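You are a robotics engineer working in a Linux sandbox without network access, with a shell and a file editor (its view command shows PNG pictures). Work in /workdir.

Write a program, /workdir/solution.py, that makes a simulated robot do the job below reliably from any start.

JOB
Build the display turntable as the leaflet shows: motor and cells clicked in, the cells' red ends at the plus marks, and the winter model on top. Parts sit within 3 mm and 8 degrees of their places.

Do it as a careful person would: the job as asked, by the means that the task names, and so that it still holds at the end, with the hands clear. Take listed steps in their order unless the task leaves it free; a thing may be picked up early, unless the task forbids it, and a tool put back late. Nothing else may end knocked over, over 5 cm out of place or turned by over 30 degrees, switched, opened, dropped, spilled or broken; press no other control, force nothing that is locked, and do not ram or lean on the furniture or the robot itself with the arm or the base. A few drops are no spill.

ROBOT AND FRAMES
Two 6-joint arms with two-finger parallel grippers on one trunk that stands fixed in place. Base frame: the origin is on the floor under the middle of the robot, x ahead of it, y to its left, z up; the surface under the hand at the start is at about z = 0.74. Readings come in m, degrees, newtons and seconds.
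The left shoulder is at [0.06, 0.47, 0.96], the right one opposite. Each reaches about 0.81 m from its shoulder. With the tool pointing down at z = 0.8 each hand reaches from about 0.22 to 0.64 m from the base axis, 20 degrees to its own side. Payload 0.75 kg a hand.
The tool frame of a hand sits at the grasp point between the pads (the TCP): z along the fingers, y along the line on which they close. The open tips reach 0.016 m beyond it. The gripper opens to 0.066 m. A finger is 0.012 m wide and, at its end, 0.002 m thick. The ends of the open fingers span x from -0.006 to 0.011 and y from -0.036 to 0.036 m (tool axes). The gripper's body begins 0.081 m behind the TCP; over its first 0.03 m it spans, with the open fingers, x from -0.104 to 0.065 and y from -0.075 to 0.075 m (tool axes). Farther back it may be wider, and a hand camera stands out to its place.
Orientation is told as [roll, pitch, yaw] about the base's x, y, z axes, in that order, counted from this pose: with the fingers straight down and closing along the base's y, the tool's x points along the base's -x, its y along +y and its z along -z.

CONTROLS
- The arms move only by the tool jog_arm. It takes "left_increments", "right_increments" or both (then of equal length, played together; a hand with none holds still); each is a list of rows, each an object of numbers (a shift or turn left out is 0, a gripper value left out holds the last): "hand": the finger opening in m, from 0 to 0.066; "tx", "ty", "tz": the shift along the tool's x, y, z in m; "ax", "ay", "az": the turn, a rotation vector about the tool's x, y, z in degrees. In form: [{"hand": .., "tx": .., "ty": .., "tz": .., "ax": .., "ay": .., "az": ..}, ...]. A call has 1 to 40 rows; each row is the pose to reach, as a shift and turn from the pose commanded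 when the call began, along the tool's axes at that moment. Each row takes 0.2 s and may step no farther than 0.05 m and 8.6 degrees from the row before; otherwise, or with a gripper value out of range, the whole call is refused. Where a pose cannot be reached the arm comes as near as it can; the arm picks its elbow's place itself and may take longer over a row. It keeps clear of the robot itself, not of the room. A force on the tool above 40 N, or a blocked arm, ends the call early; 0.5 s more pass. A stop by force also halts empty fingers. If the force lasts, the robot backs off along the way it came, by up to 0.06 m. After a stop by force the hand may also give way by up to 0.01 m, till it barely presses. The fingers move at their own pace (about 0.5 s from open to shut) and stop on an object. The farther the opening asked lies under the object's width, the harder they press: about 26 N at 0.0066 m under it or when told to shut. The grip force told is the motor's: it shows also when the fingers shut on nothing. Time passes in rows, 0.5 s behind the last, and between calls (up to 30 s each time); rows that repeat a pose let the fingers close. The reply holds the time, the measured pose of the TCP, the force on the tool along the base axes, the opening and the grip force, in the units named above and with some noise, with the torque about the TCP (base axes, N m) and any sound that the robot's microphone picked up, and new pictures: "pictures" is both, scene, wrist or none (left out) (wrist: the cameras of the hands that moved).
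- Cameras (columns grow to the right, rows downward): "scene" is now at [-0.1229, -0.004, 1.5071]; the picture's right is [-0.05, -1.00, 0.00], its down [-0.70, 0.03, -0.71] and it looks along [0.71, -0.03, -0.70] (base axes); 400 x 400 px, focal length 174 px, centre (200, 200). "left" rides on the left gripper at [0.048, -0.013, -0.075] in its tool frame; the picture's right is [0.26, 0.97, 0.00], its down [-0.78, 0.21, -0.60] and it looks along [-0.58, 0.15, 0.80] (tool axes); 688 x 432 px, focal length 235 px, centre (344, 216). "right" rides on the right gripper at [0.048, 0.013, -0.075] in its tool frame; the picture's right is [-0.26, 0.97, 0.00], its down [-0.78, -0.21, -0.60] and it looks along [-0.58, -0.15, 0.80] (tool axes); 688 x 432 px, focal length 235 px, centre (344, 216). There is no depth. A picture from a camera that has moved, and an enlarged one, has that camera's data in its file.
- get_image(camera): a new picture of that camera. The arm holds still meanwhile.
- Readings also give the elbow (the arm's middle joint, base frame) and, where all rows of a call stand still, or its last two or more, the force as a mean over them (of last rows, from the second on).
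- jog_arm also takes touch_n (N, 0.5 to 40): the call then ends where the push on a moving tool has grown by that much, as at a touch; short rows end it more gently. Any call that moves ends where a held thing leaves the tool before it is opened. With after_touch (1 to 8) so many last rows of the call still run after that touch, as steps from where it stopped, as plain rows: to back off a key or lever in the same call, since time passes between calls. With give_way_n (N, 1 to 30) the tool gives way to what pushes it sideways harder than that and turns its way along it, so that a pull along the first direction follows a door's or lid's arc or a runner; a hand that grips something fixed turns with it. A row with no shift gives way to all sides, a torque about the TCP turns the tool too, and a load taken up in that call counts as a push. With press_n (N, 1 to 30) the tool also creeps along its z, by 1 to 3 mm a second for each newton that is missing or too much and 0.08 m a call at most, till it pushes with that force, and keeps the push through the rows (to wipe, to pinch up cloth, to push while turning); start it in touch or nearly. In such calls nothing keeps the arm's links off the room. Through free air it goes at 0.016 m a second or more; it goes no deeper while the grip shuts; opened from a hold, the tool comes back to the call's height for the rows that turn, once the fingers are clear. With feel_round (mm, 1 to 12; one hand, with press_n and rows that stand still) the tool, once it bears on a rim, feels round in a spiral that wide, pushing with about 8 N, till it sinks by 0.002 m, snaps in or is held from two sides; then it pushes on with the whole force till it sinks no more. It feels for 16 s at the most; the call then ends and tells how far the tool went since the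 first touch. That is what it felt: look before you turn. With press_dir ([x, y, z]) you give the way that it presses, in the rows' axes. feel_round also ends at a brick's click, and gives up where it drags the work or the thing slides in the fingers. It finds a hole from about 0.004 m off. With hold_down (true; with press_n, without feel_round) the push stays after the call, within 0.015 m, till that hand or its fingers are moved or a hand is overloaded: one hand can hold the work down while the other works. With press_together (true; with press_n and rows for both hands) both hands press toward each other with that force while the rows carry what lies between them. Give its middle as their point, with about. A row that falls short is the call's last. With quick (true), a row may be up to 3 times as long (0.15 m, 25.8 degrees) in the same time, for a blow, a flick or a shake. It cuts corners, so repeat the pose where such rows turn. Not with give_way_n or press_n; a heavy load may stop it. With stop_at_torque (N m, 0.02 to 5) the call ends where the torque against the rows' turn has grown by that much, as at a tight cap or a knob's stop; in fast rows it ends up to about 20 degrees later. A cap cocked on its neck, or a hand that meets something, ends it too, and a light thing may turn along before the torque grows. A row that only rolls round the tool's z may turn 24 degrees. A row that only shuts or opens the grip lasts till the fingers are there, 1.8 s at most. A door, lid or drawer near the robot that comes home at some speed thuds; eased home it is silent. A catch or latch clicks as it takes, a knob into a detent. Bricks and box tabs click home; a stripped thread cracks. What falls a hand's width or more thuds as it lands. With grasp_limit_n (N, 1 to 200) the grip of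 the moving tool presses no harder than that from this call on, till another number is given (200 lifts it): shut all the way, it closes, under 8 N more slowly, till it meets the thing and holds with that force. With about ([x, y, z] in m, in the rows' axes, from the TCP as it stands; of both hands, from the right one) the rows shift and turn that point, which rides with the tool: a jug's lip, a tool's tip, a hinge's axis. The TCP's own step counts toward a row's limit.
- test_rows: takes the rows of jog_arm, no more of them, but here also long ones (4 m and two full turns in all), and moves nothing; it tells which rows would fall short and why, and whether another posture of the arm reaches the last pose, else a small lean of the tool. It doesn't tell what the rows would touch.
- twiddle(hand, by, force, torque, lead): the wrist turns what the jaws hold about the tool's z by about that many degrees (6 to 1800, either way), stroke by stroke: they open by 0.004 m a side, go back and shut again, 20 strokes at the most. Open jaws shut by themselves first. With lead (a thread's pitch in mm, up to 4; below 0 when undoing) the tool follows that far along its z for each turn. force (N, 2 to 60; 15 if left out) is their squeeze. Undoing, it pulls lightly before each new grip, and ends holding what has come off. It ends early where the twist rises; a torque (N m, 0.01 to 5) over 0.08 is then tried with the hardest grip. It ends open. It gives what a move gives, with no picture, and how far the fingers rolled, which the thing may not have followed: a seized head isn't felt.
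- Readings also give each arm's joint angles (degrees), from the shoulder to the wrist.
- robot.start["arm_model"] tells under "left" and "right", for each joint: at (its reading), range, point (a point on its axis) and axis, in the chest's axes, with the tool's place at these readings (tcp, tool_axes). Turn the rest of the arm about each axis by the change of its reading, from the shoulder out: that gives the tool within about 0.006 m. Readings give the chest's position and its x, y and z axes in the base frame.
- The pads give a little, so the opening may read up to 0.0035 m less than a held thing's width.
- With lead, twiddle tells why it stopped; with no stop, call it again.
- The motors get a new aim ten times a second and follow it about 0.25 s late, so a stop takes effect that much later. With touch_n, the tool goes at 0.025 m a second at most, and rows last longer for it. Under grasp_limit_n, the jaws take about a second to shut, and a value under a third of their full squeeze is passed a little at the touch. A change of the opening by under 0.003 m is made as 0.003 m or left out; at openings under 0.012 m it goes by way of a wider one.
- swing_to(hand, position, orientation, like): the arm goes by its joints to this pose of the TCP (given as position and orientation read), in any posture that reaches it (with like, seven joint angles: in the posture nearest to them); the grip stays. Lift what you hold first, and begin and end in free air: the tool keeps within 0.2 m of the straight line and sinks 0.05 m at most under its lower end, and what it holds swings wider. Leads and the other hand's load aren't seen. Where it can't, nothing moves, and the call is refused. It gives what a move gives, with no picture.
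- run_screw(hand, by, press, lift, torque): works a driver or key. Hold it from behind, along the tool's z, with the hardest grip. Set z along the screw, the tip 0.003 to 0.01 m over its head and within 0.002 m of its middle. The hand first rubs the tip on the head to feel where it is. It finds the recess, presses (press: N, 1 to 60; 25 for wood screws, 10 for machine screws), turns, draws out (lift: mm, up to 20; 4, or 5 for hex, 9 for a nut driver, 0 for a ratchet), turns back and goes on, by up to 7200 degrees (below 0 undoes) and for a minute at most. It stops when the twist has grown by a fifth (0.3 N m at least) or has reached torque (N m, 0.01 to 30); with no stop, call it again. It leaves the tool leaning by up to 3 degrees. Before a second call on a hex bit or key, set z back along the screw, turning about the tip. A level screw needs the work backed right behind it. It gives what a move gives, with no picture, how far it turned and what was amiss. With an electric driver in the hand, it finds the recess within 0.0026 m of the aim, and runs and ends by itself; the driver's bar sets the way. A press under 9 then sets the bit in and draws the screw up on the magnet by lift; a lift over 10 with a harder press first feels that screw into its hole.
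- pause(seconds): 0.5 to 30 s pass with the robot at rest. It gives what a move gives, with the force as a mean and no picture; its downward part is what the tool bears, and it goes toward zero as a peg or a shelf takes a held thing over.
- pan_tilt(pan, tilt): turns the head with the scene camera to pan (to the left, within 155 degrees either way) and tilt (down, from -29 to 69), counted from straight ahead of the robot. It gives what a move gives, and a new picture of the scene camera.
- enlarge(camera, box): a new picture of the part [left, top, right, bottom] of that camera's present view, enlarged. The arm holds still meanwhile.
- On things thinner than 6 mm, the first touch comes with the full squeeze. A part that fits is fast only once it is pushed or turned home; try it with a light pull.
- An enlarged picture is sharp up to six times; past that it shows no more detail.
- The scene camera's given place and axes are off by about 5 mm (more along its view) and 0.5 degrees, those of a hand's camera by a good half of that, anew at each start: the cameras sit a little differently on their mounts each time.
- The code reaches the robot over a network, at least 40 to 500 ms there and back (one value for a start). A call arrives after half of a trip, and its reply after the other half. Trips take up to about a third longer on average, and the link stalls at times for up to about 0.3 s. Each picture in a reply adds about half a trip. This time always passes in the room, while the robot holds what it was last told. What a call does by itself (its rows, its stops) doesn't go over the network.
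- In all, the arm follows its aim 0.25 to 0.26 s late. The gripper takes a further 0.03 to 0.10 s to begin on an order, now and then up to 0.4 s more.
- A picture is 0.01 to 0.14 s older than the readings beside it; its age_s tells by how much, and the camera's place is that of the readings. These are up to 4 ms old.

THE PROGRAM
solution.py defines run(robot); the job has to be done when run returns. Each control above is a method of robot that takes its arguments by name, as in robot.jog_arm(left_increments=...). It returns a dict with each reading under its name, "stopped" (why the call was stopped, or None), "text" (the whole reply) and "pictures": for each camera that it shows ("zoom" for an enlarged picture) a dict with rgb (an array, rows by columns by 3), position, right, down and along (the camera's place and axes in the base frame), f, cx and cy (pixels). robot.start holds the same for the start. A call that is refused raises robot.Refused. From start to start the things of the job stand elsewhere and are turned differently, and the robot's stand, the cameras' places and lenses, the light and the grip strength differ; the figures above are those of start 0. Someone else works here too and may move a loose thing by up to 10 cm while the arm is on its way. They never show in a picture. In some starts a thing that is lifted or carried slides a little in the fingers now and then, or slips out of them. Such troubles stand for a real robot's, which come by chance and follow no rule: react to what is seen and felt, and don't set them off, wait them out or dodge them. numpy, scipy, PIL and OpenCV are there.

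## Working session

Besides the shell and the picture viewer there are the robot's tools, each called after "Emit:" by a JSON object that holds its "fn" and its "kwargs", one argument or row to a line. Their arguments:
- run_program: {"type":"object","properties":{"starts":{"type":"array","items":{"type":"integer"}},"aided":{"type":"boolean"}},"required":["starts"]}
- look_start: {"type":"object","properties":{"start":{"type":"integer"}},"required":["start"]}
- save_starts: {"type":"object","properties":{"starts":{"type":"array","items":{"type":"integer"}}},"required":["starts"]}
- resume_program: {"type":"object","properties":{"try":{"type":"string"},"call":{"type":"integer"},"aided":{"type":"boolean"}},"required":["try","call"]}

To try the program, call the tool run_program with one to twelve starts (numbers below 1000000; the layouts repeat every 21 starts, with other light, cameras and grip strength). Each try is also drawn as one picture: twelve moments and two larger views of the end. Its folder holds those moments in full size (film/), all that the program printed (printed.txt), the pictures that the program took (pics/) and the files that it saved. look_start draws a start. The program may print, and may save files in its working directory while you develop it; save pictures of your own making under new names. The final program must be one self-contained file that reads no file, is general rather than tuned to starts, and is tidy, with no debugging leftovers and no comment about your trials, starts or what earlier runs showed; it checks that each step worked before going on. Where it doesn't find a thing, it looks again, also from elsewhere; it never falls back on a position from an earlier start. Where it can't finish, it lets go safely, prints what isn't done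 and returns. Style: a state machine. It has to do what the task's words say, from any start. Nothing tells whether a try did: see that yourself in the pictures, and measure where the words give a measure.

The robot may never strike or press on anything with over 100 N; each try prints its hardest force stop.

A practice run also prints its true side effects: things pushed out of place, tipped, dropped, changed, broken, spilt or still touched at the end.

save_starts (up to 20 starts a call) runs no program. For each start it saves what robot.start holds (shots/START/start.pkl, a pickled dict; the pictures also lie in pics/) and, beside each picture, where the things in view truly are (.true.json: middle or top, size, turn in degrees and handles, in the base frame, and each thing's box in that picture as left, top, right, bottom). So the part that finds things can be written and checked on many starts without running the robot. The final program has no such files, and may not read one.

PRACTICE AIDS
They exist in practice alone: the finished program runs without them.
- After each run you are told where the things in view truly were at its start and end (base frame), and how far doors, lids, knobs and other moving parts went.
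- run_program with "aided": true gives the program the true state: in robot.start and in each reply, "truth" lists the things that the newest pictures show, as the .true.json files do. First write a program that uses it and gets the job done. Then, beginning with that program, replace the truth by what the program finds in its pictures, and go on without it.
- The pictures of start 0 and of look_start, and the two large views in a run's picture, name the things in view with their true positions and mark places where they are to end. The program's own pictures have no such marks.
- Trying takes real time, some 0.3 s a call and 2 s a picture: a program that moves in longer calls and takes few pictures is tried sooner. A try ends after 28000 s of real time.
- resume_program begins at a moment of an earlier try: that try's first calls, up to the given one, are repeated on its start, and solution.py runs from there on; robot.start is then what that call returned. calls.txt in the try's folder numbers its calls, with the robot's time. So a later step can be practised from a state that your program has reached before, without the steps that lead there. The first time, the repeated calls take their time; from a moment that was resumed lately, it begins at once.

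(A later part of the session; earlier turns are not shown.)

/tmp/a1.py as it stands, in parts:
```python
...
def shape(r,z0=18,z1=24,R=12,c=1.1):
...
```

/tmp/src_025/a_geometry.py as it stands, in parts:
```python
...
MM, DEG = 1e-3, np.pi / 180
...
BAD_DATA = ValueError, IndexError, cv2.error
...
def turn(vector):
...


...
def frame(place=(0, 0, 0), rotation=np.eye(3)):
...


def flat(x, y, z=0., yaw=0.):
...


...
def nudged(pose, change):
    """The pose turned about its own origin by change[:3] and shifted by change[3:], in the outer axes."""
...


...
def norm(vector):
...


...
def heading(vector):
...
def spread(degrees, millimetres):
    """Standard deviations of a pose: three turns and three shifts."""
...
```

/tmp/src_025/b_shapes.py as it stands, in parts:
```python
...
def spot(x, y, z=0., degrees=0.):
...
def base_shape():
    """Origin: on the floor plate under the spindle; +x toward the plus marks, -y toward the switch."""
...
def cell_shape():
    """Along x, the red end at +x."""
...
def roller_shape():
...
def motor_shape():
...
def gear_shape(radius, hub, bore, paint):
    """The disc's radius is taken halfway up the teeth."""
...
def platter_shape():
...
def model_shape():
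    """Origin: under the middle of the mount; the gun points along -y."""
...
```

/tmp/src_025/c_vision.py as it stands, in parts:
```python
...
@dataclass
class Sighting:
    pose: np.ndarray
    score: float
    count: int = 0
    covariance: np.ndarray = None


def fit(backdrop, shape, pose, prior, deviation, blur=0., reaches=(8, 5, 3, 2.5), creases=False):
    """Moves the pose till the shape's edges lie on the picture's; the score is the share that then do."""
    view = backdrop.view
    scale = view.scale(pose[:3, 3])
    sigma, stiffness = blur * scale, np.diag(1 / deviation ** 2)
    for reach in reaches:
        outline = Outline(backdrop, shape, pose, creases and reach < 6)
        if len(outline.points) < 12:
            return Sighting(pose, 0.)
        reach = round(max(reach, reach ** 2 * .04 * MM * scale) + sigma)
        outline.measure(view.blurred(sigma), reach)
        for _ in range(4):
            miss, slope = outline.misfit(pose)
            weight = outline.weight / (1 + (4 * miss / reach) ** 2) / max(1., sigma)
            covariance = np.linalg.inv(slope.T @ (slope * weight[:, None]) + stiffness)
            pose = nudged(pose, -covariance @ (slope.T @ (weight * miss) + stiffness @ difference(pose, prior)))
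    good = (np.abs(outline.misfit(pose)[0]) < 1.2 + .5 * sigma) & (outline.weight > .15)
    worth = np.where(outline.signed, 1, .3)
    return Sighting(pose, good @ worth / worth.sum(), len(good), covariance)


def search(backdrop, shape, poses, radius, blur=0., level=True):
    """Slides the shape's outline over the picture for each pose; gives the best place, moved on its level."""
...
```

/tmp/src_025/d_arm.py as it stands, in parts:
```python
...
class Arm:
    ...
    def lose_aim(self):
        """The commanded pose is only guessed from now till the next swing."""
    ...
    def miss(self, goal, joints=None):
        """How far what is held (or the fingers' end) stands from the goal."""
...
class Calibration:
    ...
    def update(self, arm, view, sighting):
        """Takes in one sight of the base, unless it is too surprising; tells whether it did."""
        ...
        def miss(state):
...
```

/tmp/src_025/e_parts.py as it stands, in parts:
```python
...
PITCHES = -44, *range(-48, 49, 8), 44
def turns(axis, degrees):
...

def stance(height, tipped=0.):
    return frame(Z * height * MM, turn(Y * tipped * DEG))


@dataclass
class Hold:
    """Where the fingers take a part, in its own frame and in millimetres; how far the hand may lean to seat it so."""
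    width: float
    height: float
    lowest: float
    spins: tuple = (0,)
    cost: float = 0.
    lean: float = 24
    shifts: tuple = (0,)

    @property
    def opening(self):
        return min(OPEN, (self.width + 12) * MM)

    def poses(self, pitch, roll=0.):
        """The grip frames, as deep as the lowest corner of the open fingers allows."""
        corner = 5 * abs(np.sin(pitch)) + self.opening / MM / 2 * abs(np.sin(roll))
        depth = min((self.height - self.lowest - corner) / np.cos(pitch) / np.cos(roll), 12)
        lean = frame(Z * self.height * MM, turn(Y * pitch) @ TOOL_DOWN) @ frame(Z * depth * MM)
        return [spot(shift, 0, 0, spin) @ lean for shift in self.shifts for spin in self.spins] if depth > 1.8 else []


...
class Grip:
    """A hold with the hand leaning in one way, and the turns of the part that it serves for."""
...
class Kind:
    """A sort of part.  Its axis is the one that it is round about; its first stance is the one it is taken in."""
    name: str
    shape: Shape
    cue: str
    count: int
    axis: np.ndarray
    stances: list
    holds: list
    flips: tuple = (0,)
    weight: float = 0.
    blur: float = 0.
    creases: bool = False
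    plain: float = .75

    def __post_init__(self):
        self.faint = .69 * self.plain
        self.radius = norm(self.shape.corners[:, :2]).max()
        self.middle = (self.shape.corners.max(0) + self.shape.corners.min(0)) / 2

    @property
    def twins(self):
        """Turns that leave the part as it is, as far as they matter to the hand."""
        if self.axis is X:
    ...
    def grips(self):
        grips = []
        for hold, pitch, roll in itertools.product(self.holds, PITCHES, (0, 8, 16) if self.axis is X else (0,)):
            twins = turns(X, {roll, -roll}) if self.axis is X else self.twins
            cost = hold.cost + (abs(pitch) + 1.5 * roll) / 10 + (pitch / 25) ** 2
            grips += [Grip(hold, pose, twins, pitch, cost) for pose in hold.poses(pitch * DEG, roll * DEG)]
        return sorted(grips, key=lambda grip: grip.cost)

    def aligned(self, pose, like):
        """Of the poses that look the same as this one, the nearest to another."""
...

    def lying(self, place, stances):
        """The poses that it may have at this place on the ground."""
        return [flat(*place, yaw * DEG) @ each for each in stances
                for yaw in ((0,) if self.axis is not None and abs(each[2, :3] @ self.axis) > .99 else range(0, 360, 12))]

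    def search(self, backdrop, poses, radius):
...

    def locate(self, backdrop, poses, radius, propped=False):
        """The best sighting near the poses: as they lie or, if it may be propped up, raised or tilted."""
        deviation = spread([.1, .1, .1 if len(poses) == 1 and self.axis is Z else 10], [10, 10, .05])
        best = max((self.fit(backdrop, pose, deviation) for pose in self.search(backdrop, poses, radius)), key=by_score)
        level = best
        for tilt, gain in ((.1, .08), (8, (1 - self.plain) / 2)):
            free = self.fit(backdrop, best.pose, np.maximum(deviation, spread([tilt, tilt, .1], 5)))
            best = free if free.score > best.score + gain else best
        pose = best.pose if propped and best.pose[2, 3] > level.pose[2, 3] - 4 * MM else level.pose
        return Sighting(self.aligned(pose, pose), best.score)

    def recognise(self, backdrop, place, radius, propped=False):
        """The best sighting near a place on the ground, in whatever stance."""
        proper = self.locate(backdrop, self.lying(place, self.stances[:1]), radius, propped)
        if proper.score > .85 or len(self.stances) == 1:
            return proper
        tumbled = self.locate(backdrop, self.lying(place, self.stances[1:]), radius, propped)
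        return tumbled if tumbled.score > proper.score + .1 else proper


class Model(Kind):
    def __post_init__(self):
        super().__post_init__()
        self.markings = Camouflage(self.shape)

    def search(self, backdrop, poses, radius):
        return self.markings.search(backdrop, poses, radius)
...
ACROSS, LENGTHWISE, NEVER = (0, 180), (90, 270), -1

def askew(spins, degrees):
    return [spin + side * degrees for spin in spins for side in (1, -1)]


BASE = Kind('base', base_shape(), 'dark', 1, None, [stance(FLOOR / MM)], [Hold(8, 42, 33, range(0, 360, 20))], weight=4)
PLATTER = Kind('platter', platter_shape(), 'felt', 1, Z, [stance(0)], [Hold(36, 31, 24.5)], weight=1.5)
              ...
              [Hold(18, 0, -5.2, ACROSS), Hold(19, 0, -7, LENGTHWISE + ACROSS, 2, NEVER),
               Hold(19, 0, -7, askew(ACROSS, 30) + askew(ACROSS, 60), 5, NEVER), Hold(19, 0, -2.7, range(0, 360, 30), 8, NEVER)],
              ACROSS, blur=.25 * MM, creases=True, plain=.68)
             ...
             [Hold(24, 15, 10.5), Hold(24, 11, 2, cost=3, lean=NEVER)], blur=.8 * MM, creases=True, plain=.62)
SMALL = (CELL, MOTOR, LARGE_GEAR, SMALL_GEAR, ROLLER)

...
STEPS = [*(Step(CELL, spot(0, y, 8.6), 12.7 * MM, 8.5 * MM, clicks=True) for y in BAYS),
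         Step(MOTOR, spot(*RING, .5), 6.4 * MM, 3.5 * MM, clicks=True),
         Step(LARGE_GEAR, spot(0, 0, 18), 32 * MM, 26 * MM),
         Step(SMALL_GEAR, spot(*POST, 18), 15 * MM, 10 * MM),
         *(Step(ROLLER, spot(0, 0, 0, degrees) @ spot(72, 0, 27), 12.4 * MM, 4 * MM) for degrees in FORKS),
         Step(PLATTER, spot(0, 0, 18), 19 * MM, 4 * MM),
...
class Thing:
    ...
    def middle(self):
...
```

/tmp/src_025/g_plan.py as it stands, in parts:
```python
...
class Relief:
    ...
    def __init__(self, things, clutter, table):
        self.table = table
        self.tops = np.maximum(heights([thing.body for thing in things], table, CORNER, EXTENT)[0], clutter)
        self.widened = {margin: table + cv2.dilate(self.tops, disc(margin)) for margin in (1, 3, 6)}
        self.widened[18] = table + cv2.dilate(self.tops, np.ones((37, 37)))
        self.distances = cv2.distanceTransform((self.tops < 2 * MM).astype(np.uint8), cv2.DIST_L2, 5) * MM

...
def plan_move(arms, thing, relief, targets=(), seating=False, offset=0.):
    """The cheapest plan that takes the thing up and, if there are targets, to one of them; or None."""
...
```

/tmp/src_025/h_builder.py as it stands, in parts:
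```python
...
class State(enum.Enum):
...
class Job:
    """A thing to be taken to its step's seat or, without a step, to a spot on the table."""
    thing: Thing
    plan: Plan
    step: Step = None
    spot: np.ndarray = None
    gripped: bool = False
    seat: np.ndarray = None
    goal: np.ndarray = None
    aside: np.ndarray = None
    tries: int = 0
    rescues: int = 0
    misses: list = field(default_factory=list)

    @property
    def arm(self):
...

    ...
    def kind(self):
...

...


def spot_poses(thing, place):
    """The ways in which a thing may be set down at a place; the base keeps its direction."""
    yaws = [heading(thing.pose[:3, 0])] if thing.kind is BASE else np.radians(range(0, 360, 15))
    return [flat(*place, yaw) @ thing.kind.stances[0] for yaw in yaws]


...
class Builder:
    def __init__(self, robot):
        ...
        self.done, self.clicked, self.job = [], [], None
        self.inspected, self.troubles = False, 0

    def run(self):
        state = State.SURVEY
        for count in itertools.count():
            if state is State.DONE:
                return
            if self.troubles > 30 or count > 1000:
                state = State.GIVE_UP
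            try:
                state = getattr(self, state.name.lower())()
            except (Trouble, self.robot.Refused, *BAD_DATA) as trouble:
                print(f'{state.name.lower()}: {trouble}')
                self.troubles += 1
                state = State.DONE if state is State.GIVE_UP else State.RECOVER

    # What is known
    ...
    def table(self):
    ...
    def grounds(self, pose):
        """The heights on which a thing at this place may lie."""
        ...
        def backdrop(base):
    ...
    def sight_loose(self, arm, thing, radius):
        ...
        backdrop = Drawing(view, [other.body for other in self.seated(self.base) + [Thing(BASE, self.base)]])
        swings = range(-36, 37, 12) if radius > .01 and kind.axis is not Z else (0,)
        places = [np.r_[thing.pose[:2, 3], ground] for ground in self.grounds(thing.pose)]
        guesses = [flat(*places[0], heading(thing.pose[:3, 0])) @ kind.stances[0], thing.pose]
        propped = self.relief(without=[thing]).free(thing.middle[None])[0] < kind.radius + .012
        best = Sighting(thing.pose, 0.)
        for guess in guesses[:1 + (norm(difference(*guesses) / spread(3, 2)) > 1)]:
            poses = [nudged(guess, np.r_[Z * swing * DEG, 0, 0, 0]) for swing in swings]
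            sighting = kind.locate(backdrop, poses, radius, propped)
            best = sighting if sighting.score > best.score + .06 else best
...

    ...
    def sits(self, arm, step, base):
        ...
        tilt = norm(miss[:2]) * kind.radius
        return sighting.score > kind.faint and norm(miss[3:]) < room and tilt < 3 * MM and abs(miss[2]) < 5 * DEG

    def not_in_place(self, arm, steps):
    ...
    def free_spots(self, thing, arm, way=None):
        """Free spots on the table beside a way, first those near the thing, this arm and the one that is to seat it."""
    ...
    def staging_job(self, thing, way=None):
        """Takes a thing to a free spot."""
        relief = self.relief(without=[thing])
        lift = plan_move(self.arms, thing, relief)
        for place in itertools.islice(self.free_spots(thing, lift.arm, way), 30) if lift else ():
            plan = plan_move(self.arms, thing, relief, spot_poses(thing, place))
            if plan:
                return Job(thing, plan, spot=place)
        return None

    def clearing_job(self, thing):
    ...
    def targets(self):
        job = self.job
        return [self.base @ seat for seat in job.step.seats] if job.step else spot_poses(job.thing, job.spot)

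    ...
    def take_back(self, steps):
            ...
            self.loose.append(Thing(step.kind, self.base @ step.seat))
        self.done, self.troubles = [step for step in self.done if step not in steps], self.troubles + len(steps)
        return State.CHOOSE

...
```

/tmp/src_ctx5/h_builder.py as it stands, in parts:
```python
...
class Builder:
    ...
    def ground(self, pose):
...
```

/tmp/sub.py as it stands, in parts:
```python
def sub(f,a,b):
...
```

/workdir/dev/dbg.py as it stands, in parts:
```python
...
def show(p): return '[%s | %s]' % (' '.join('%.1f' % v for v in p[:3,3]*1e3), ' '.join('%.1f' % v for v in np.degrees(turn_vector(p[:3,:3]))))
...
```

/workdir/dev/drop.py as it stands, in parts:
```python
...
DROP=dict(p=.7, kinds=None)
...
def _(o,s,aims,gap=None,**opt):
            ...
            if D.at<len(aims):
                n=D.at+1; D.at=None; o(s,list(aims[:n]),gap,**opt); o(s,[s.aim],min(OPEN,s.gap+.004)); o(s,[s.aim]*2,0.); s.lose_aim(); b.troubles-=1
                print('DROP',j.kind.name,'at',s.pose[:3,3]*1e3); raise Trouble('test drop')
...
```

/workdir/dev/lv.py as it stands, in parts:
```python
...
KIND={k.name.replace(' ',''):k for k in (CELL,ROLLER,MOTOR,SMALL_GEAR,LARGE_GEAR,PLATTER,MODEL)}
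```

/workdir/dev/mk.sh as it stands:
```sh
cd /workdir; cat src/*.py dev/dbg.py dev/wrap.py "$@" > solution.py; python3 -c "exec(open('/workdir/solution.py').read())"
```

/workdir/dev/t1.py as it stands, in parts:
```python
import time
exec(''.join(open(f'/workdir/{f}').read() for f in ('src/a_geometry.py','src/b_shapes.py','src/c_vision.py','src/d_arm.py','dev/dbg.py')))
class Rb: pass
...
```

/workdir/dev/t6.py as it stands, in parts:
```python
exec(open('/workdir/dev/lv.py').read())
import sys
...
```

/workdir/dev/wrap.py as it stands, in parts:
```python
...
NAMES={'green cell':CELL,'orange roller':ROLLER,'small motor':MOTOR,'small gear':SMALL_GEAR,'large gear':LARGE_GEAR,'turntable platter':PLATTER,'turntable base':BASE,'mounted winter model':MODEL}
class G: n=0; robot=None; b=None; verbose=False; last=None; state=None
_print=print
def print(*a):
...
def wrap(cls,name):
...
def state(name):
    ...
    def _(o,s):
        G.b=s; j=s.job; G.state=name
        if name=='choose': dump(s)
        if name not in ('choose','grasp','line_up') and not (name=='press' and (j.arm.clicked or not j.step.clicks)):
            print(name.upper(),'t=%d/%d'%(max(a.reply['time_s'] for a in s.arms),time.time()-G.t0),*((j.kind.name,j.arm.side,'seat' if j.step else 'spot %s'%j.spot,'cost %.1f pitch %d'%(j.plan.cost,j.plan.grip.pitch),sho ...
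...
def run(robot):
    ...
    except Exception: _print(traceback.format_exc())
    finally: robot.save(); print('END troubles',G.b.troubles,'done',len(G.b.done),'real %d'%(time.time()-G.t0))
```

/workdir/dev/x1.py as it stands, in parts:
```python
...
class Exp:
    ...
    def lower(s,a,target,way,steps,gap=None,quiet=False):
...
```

```bash
cd /workdir; cat > /tmp/e1.py <<'E'
exec(open('/tmp/sub.py').read())
P='src/e_parts.py'; H='src/h_builder.py'
sub('src/c_vision.py','return Sighting(pose, good @ worth / worth.sum(), len(good), covariance)','return Sighting(pose, good @ worth / worth.sum(), outline.signed.sum(), covariance)')
sub('src/c_vision.py','''class Sighting:
    pose''','''class Sighting:
    """A fitted pose, how well it fits, and on how many points with a known step of colour it rests."""
    pose''')
sub(P,'''def stance(height, tipped=0.):
    return frame(Z * height * MM, turn(Y * tipped * DEG))


''','')
sub(P,'''    shifts: tuple = (0,)

''','''    shifts: tuple = (0,)
    pitches: tuple = PITCHES

''')
sub(P,'''        """The grip frames, as deep as the lowest corner of the open fingers allows."""
        corner = 5 * abs(np.sin(pitch)) + self.opening / MM / 2 * abs(np.sin(roll))
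        depth = min((self.height - self.lowest - corner) / np.cos(pitch) / np.cos(roll), 12)
''','''        """The grip frames, as deep as the lowest corner of the open fingers allows; from the side, just past the middle."""
        corner = 5 * abs(np.sin(pitch)) + self.opening / MM / 2 * abs(np.sin(roll))
        depth = min((self.height - self.lowest - corner) / np.cos(pitch) / np.cos(roll), 12) if abs(pitch) < 50 * DEG else 5.5
''')
sub(P,'''    """A sort of part.  Its axis is the one that it is round about; its first stance is the one it is taken in."""''',
'''    """A sort of part, round about its axis.  Besides upright, it may come to rest tipped by the degrees in tumbles."""''')
sub(P,'''    stances: list
    holds: list
''','''    holds: list
    tumbles: tuple = ()
''')
sub(P,'''        self.middle = (self.shape.corners.max(0) + self.shape.corners.min(0)) / 2
''','''        self.middle = Z * (self.shape.corners[:, 2].max() + self.shape.corners[:, 2].min()) / 2
''')
sub(P,'''        for hold, pitch, roll in itertools.product(self.holds, PITCHES, (0, 8, 16) if self.axis is X else (0,)):
            twins = turns(X, {roll, -roll}) if self.axis is X else self.twins
            cost = hold.cost + (abs(pitch) + 1.5 * roll) / 10 + (pitch / 25) ** 2
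            grips += [Grip(hold, pose, twins, pitch, cost) for pose in hold.poses(pitch * DEG, roll * DEG)]
''','''        for hold in self.holds:
            for pitch, roll in itertools.product(hold.pitches, (0, 8, 16) if self.axis is X else (0,)):
                twins = turns(X, {roll, -roll}) if self.axis is X else self.twins
                cost = hold.cost + ((abs(pitch) + 1.5 * roll) / 10 + (pitch / 25) ** 2) * (hold.pitches is PITCHES)
                grips += [Grip(hold, pose, twins, pitch, cost) for pose in hold.poses(pitch * DEG, roll * DEG)]
''')
sub(P,'''    def lying(self, place, stances):
        """The poses that it may have at this place on the ground."""
        return [flat(*place, yaw * DEG) @ each for each in stances
                for yaw in ((0,) if self.axis is not None and abs(each[2, :3] @ self.axis) > .99 else range(0, 360, 12))]
''','''    def stance(self, tipped=0):
        """Its pose on the ground, tipped by so many degrees, with its middle over the origin."""
        rotation = turn(Y * tipped * DEG)
        return frame(-np.r_[rotation[:2] @ self.middle, (self.shape.corners @ rotation[2]).min()], rotation)

    def lying(self, place, tippings):
        """The poses that it may have at this place on the ground."""
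        return [flat(*place, yaw * DEG) @ self.stance(tipped) for tipped in tippings
                for yaw in ((0,) if self.axis is Z and tipped % 180 == 0 else range(0, 360, 12))]
''')
sub(P,'''    def locate(self, backdrop, poses, radius, propped=False):
        """The best sighting near the poses: as they lie or, if it may be propped up, raised or tilted."""
        deviation = spread([.1, .1, .1 if len(poses) == 1 and self.axis is Z else 10], [10, 10, .05])
        best = max((self.fit(backdrop, pose, deviation) for pose in self.search(backdrop, poses, radius)), key=by_score)
        level = best
        for tilt, gain in ((.1, .08), (8, (1 - self.plain) / 2)):
            free = self.fit(backdrop, best.pose, np.maximum(deviation, spread([tilt, tilt, .1], 5)))
            best = free if free.score > best.score + gain else best
        pose = best.pose if propped and best.pose[2, 3] > level.pose[2, 3] - 4 * MM else level.pose
        return Sighting(self.aligned(pose, pose), best.score)

    def recognise(self, backdrop, place, radius, propped=False):
        """The best sighting near a place on the ground, in whatever stance."""
        proper = self.locate(backdrop, self.lying(place, self.stances[:1]), radius, propped)
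        if proper.score > .85 or len(self.stances) == 1:
            return proper
        tumbled = self.locate(backdrop, self.lying(place, self.stances[1:]), radius, propped)
        return tumbled if tumbled.score > proper.score + .1 else proper
''','''    def locate(self, backdrop, poses, radius, propped=False):
        """The best sighting near the poses: as they lie or, if it may be propped up, raised or tilted.

        From close by, the size of a plainly seen part tells its height."""
        upright = self.axis is Z and abs(poses[0][2, 2]) > .99
        deviation = spread([.1, .1, .1 if upright else 10], [10, 10, .05])
        level = max((self.fit(backdrop, pose, deviation) for pose in self.search(backdrop, poses, radius)), key=by_score)
        raised = self.fit(backdrop, level.pose, np.maximum(deviation, spread(.1, 5)))
        close = norm(backdrop.view.pose[:3, 3] - level.pose[:3, 3]) < .2
        if close and self.gauged and raised.score > max(level.score - .04, self.plain) and \\
                abs(raised.pose[2, 3] - level.pose[2, 3]) < 9 * MM:
            level = raised
        best = raised if raised.score > level.score + .08 else level
        tilted = self.fit(backdrop, best.pose, np.maximum(deviation, spread([8, 8, .1], 5)))
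        best = tilted if tilted.score > best.score + (1 - self.plain) / 2 else best
        pose = best.pose if propped and best.pose[2, 3] > level.pose[2, 3] - 4 * MM else level.pose
        return Sighting(self.aligned(pose, pose), best.score)

    def recognise(self, backdrop, place, radius, propped=False):
        """The best sighting near a place on the ground, in whatever stance."""
        proper = self.locate(backdrop, self.lying(place, (0,)), radius, propped)
        if proper.score > .85 or not self.tumbles:
            return proper
        tumbled = max((self.locate(backdrop, self.lying(place, (each,)), radius, propped) for each in self.tumbles), key=by_score)
        return tumbled if tumbled.score > proper.score + .1 else proper
''')
sub(P,'''    plain: float = .75
''','''    plain: float = .75
    gauged: bool = True
''')
s=open('/workdir/'+P).read()
a=s.index("BASE = Kind("); b=s.index("SMALL = (")
s=s[:a]+'''BASE = Kind('base', base_shape(), 'dark', 1, None, [Hold(8, 42, 33, range(0, 360, 20))], weight=4)
PLATTER = Kind('platter', platter_shape(), 'felt', 1, Z, [Hold(36, 31, 24.5)], weight=1.5)
MODEL = Model('model', model_shape(), 'winter', 1, None,
              [Hold(50, 33, 24, LENGTHWISE), Hold(54, 33, 24, askew(LENGTHWISE, 20), 6, NEVER)],
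              weight=.5, plain=.62, gauged=False)
LARGE_GEAR = Kind('large gear', gear_shape(28.85, 9, 4.3, 'white'), 'white', 1, Z,
                  [Hold(18, 11.5, 6.8, lean=16), Hold(18, 12, 6.2, cost=4, lean=NEVER)], (180,), blur=MM)
SMALL_GEAR = Kind('small gear', gear_shape(17.6, 7, 3.2, 'yellow'), 'yellow', 1, Z,
                  [Hold(14, 11.5, 6.8, lean=16), Hold(14, 12, 6.2, cost=4, lean=NEVER)], (180,), blur=MM)
CELL = Kind('cell', cell_shape(), 'green', 2, X,
            [Hold(14, 0, -5.2, ACROSS), Hold(50, 0, -5.5, LENGTHWISE, 2, NEVER),
             Hold(14, 0, -5.2, ACROSS, 4, NEVER, (-9, 9, -17, 17)), Hold(15, 0, -5.5, askew(ACROSS, 22), 5, NEVER),
             Hold(14, 0, -2.7, ACROSS, 7, NEVER, (0, -9, 9, -17, 17))], blur=.5 * MM)
ROLLER = Kind('roller', roller_shape(), 'orange', 3, X,
              [Hold(18, 0, -5.2, ACROSS), Hold(19, 0, -7, LENGTHWISE + ACROSS, 2, NEVER),
               Hold(19, 0, -7, askew(ACROSS, 30) + askew(ACROSS, 60), 5, NEVER),
               Hold(19, 0, -2.7, range(0, 360, 30), 8, NEVER)],
              (55,), ACROSS, blur=.25 * MM, creases=True, plain=.68)
MOTOR = Kind('motor', motor_shape(), 'brass', 1, Z,
             [Hold(24, 15, 10.5), Hold(24, 11, 2, cost=3, lean=NEVER),
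              Hold(24, 9, 0, cost=9, lean=NEVER, pitches=askew([0], 56) + askew([0], 64) + askew([0], 72)),
              Hold(24, 9, 0, cost=10, lean=NEVER, pitches=askew([0], 88) + askew([0], 104) + askew([0], 120))],
             (90, 132), blur=.8 * MM, creases=True, plain=.62, gauged=False)
'''+s[b:]
s=s.replace('''def askew(spins, degrees):
    return [spin + side * degrees for spin in spins for side in (1, -1)]''','''def askew(angles, *degrees):
    return [angle + side * each for each in degrees for angle in angles for side in (1, -1)]''')
s=s.replace("askew(ACROSS, 30) + askew(ACROSS, 60)","askew(ACROSS, 30, 60)")
s=s.replace('''              Hold(24, 9, 0, cost=9, lean=NEVER, pitches=askew([0], 56) + askew([0], 64) + askew([0], 72)),
              Hold(24, 9, 0, cost=10, lean=NEVER, pitches=askew([0], 88) + askew([0], 104) + askew([0], 120))],''','''              Hold(24, 9, 0, cost=12, lean=NEVER, pitches=askew([0], 56, 64, 72, 88, 104, 120))],''')
open('/workdir/'+P,'w').write(s)

sub('src/g_plan.py','''        self.widened = {margin''','''        self.tops[-1], self.tops[:, -1] = .3, .3  # Anything may stand beyond the surveyed part of the table.
        self.widened = {margin''')

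sub(H,'''    spot: np.ndarray = None
''','''    spot: np.ndarray = None
    tipped: float = 0.
''')
sub(H,'''def spot_poses(thing, place):
    """The ways in which a thing may be set down at a place; the base keeps its direction."""
    yaws = [heading(thing.pose[:3, 0])] if thing.kind is BASE else np.radians(range(0, 360, 15))
    return [flat(*place, yaw) @ thing.kind.stances[0] for yaw in yaws]
''','''def spot_poses(thing, place, tipped=0):
    """The ways in which a thing may be set down at a place; the base keeps its direction."""
    yaws = [heading(thing.pose[:3, 0])] if thing.kind is BASE else np.radians(range(0, 360, 15))
    return [flat(*place, yaw) @ thing.kind.stance(each) for yaw in yaws for each in {tipped, -tipped}]
''')
sub(H,'''        """Takes a thing to a free spot."""
        relief = self.relief(without=[thing])
        lift = plan_move(self.arms, thing, relief)
        for place in itertools.islice(self.free_spots(thing, lift.arm, way), 30) if lift else ():
            plan = plan_move(self.arms, thing, relief, spot_poses(thing, place))
            if plan:
                return Job(thing, plan, spot=place)
        return None
''','''        """Takes a thing to a free spot.  A fallen motor is turned till it can drop on its foot, else laid on its side."""
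        relief = self.relief(without=[thing])
        lift = plan_move(self.arms, thing, relief)
        places = list(itertools.islice(self.free_spots(thing, lift.arm, way), 30)) if lift else []
        fallen = thing.kind is MOTOR and thing.pose[2, 2] < .5
        for tipped, place in itertools.product((24, 90) if fallen else (0,), places):
            plan = plan_move(self.arms, thing, relief, spot_poses(thing, place, tipped))
            if plan:
                return Job(thing, plan, spot=place, tipped=tipped)
        return None
''')
sub(H,"else spot_poses(job.thing, job.spot)","else spot_poses(job.thing, job.spot, job.tipped)")
sub(H,'''        places = [np.r_[thing.pose[:2, 3], ground] for ground in self.grounds(thing.pose)]
        guesses = [flat(*places[0], heading(thing.pose[:3, 0])) @ kind.stances[0], thing.pose]
''','''        places = [np.r_[thing.middle[:2], ground] for ground in self.grounds(thing.pose)]
        guesses = [flat(*places[0], heading(thing.pose[:3, 0])) @ kind.stance(), thing.pose]
''')
sub(H,'''        swings = range(-36, 37, 12) if radius > .01 and kind.axis is not Z else (0,)
''','')
sub(H,'''            poses = [nudged(guess, np.r_[Z * swing * DEG, 0, 0, 0]) for swing in swings]
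''','''            swings = range(-36, 37, 12) if radius > .01 and not kind.round_from_above(guess) else (0,)
            poses = [nudged(guess, np.r_[Z * swing * DEG, 0, 0, 0]) for swing in swings]
''')
sub(P,'''        upright = self.axis is Z and abs(poses[0][2, 2]) > .99
        deviation = spread([.1, .1, .1 if upright else 10], [10, 10, .05])
''','''        deviation = spread([.1, .1, .1 if self.round_from_above(poses[0]) else 10], [10, 10, .05])
''')
sub(P,'''    def lying(self, place, tippings):
        """The poses that it may have at this place on the ground."""
        return [flat(*place, yaw * DEG) @ self.stance(tipped) for tipped in tippings
                for yaw in ((0,) if self.axis is Z and tipped % 180 == 0 else range(0, 360, 12))]
''','''    def round_from_above(self, pose):
        return self.axis is Z and abs(pose[2, 2]) > .99

    def lying(self, place, tipped=0):
        """The poses that it may have at this place on the ground."""
        stance = self.stance(tipped)
        return [flat(*place, yaw * DEG) @ stance for yaw in ((0,) if self.round_from_above(stance) else range(0, 360, 12))]
''')
sub(P,"self.lying(place, (0,))","self.lying(place)")
sub(P,"self.lying(place, (each,))","self.lying(place, each)")
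sub(H,'''        return sighting.score > kind.faint and norm(miss[3:]) < room and tilt < 3 * MM and abs(miss[2]) < 5 * DEG
''','''        seen = sighting.score > kind.faint and sighting.count >= 40
        return seen and norm(miss[3:]) < room and tilt < 3 * MM and abs(miss[2]) < 5 * DEG
''')
sub(H,'''        self.inspected, self.troubles = False, 0

    def run(self):
        state = State.SURVEY
        for count in itertools.count():
            if state is State.DONE:
                return
            if self.troubles > 30 or count > 1000:
                state = State.GIVE_UP
            try:
                state = getattr(self, state.name.lower())()
            except (Trouble, self.robot.Refused, *BAD_DATA) as trouble:
                print(f'{state.name.lower()}: {trouble}')
                self.troubles += 1
                state = State.DONE if state is State.GIVE_UP else State.RECOVER
''','''        self.inspected = False

    def run(self):
        """Goes from state to state; gives up after too many attempts with the same number of parts in place."""
        state, attempts = State.SURVEY, [0] * (len(STEPS) + 1)
        while state is not State.DONE:
            attempts[len(self.done)] += state in (State.SURVEY, State.CHOOSE, State.RECOVER)
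            if max(attempts) > 45:
                state = State.GIVE_UP
            try:
                state = getattr(self, state.name.lower())()
            except (Trouble, self.robot.Refused, *BAD_DATA) as trouble:
                print(f'{state.name.lower()}: {trouble}')
                state = State.DONE if state is State.GIVE_UP else State.RECOVER
''')
sub(H,"        self.done, self.troubles = [step for step in self.done if step not in steps], self.troubles + len(steps)\n","        self.done = [step for step in self.done if step not in steps]\n")
sub('dev/wrap.py',"print('END troubles',G.b.troubles,'done'","print('END done'")
sub('dev/wrap.py',"        G.b=s; j=s.job; G.state=name\n","        G.b=s; j=s.job; G.state=name\n        if time.time()-G.t0>G.cap or len(s.done)>=G.stop and name=='choose': print('END by cap'); return State.DONE\n")
sub('dev/wrap.py',"class G: n=0;","class G: cap=2700; stop=99; n=0;")
sub('dev/drop.py'," s.lose_aim(); b.troubles-=1"," s.lose_aim()")
E
python3 /tmp/e1.py; sh dev/mk.sh; grep -n 'stances\|troubles' src/*.py dev/wrap.py dev/rs.py dev/dry.py dev/sv.py; python3 - <<'E'
exec(open('/workdir/dev/lv.py').read())
for k in KIND.values(): print(k.name,[show(k.stance(t)) for t in (0,*k.tumbles)],k.middle*1e3,len(k.grips))
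print(show(BASE.stance()),BASE.middle)
E
cat dev/t6.py dev/sv.py
```

```text
src/c_vision.py:194:        """The distances to the found edges in pixels, and their derivatives by a nudge of the pose."""
src/g_plan.py:33:        self.distances = cv2.distanceTransform((self.tops < 2 * MM).astype(np.uint8), cv2.DIST_L2, 5) * MM
src/g_plan.py:49:        return self.at(self.distances, places)
src/g_plan.py:53:    """The level distances of places from the straight way between two others."""
dev/dry.py:11:        elif k: b.loose.append(Thing(k,p@(flat(0,.017) if k is MODEL else np.eye(4))@k.stances[0]))
cell ['[-0.0 -0.0 7.0 | 0.0 0.0 0.0]'] [0. 0. 0.] 344
roller ['[-0.0 -0.0 9.0 | 0.0 0.0 0.0]', '[-0.0 -0.0 9.2 | 0.0 55.0 0.0]'] [0. 0. 0.] 448
motor ['[-0.0 -0.0 -0.0 | 0.0 0.0 0.0]', '[-12.0 -0.0 12.0 | 0.0 90.0 0.0]', '[-8.9 -0.0 20.5 | 0.0 132.0 0.0]'] [ 0.  0. 12.] 36
small gear ['[-0.0 -0.0 -0.0 | 0.0 0.0 0.0]', '[-0.0 -0.0 13.0 | 0.0 180.0 0.0]'] [0.  0.  6.5] 26
large gear ['[-0.0 -0.0 -0.0 | 0.0 0.0 0.0]', '[-0.0 -0.0 13.0 | 0.0 180.0 0.0]'] [0.  0.  6.5] 26
platter ['[-0.0 -0.0 -0.0 | 0.0 0.0 0.0]'] [ 0.   0.  18.5] 15
model ['[-0.0 -0.0 -0.0 | 0.0 0.0 0.0]'] [ 0.   0.  25.5] 90
[-0.0 -0.0 8.0 | 0.0 0.0 0.0] [0.   0.   0.02]
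exec(open('/workdir/dev/lv.py').read())
import sys
for f in sys.argv[1:]:
    v,_=loadview(f); t=time.time(); sv=Survey(v,.7405,[]); n=int(f.split('/')[-1].split('_')[1]); th=sv.take_stock(STEPS[:1] if n>100 else [])
    print(f.split('/')[-2:], '%.0fs'%(time.time()-t), 'base',sv.base and '%.2f'%sv.base.score,' '.join('%s %.2f'%(t.kind.name[:3],t.score) for t in th))
exec(open('/workdir/dev/lv.py').read())
def scenelog(s):
    log=pickle.load(open(f'/workdir/runs/008_start{s}/log.pkl','rb'))
    whole=[r['pictures']['scene'] for n,k,r,c in log if n=='pan_tilt'][0]; tiles=[r['pictures']['zoom'] for n,k,r,c in log if n=='enlarge']
    T=[]
    for n,k,r,c in log:
        for t in r.get('truth',[]):
            if not any(u['name']==t['name'] and np.allclose(u['centre'],t['centre'],atol=2e-3) for u in T): T.append(t)
    return whole,tiles,T
class FakeScene:
    """Replays logged tiles: serves any box from the best logged tile."""
    def __init__(s,whole,tiles): s.whole,s.tiles,s.n=whole,tiles,0
    def pan_tilt(s,**k): return dict(pictures=dict(scene=s.whole))
    def enlarge(s,camera,box):
        s.n+=1; return dict(pictures=dict(zoom=s.tiles[min(s.n,len(s.tiles))-1]))
NAMES={'green cell':CELL,'orange roller':ROLLER,'small motor':MOTOR,'small gear':SMALL_GEAR,'large gear':LARGE_GEAR,'turntable platter':PLATTER,'turntable base':BASE,'mounted winter model':MODEL}
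def drawsurvey(sv):
    im=overlay(sv.view,[t.body for t in sv.things],g=1); c=sv.clutter(); 
    for lo,col in ((.005,(0,0,255)),(.02,(255,0,255))):
        m=(c>lo).astype(np.uint8); im[(cv2.dilate(m,np.ones((3,3)))-m)>0]=col
    return np.ascontiguousarray(np.rot90(im))
```

```bash
cd /workdir; sed -i 's/k.stances\[0\]/k.stance()/' dev/dry.py; sed -i 's/o(s,\[s.aim\],min(OPEN,s.gap+.004))/o(s,[s.aim]*2,min(OPEN,s.gap+.004))/' dev/drop.py
cat > dev/mfirst.py <<'E'
STEPS.insert(0, STEPS.pop(2)); G.stop=1; G.cap=1300; DROP.update(p=1,kinds=['motor'])
E
sh dev/mk.sh dev/drop.py dev/mfirst.py; python3 dev/t6.py runs/024_start10[56]/v001*.pkl runs/025_start307/v0*_2[68]?_survey.pkl
```

```text
['024_start105', 'v001_13_survey.pkl'] 6s base 0.95 pla 1.00 mod 0.81 lar 0.88 cel 1.00 cel 0.92 rol 0.95 rol 0.91 rol 0.87 sma 0.90 mot 0.78
['024_start106', 'v001_13_survey.pkl'] 7s base 0.99 pla 1.00 mod 0.98 lar 0.95 cel 1.00 cel 0.91 rol 0.94 rol 0.91 rol 0.81 sma 0.96 mot 0.79
['025_start307', 'v017_267_survey.pkl'] 5s base 0.92 pla 1.00 mod 0.82 lar 0.92 cel 0.89 rol 0.86 rol 0.85 rol 0.85 sma 0.87 mot 0.90
['025_start307', 'v019_283_survey.pkl'] 5s base 0.91 pla 1.00 mod 0.82 lar 0.96 cel 0.89 rol 0.92 rol 0.85 rol 0.84 sma 0.88 mot 0.90
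```

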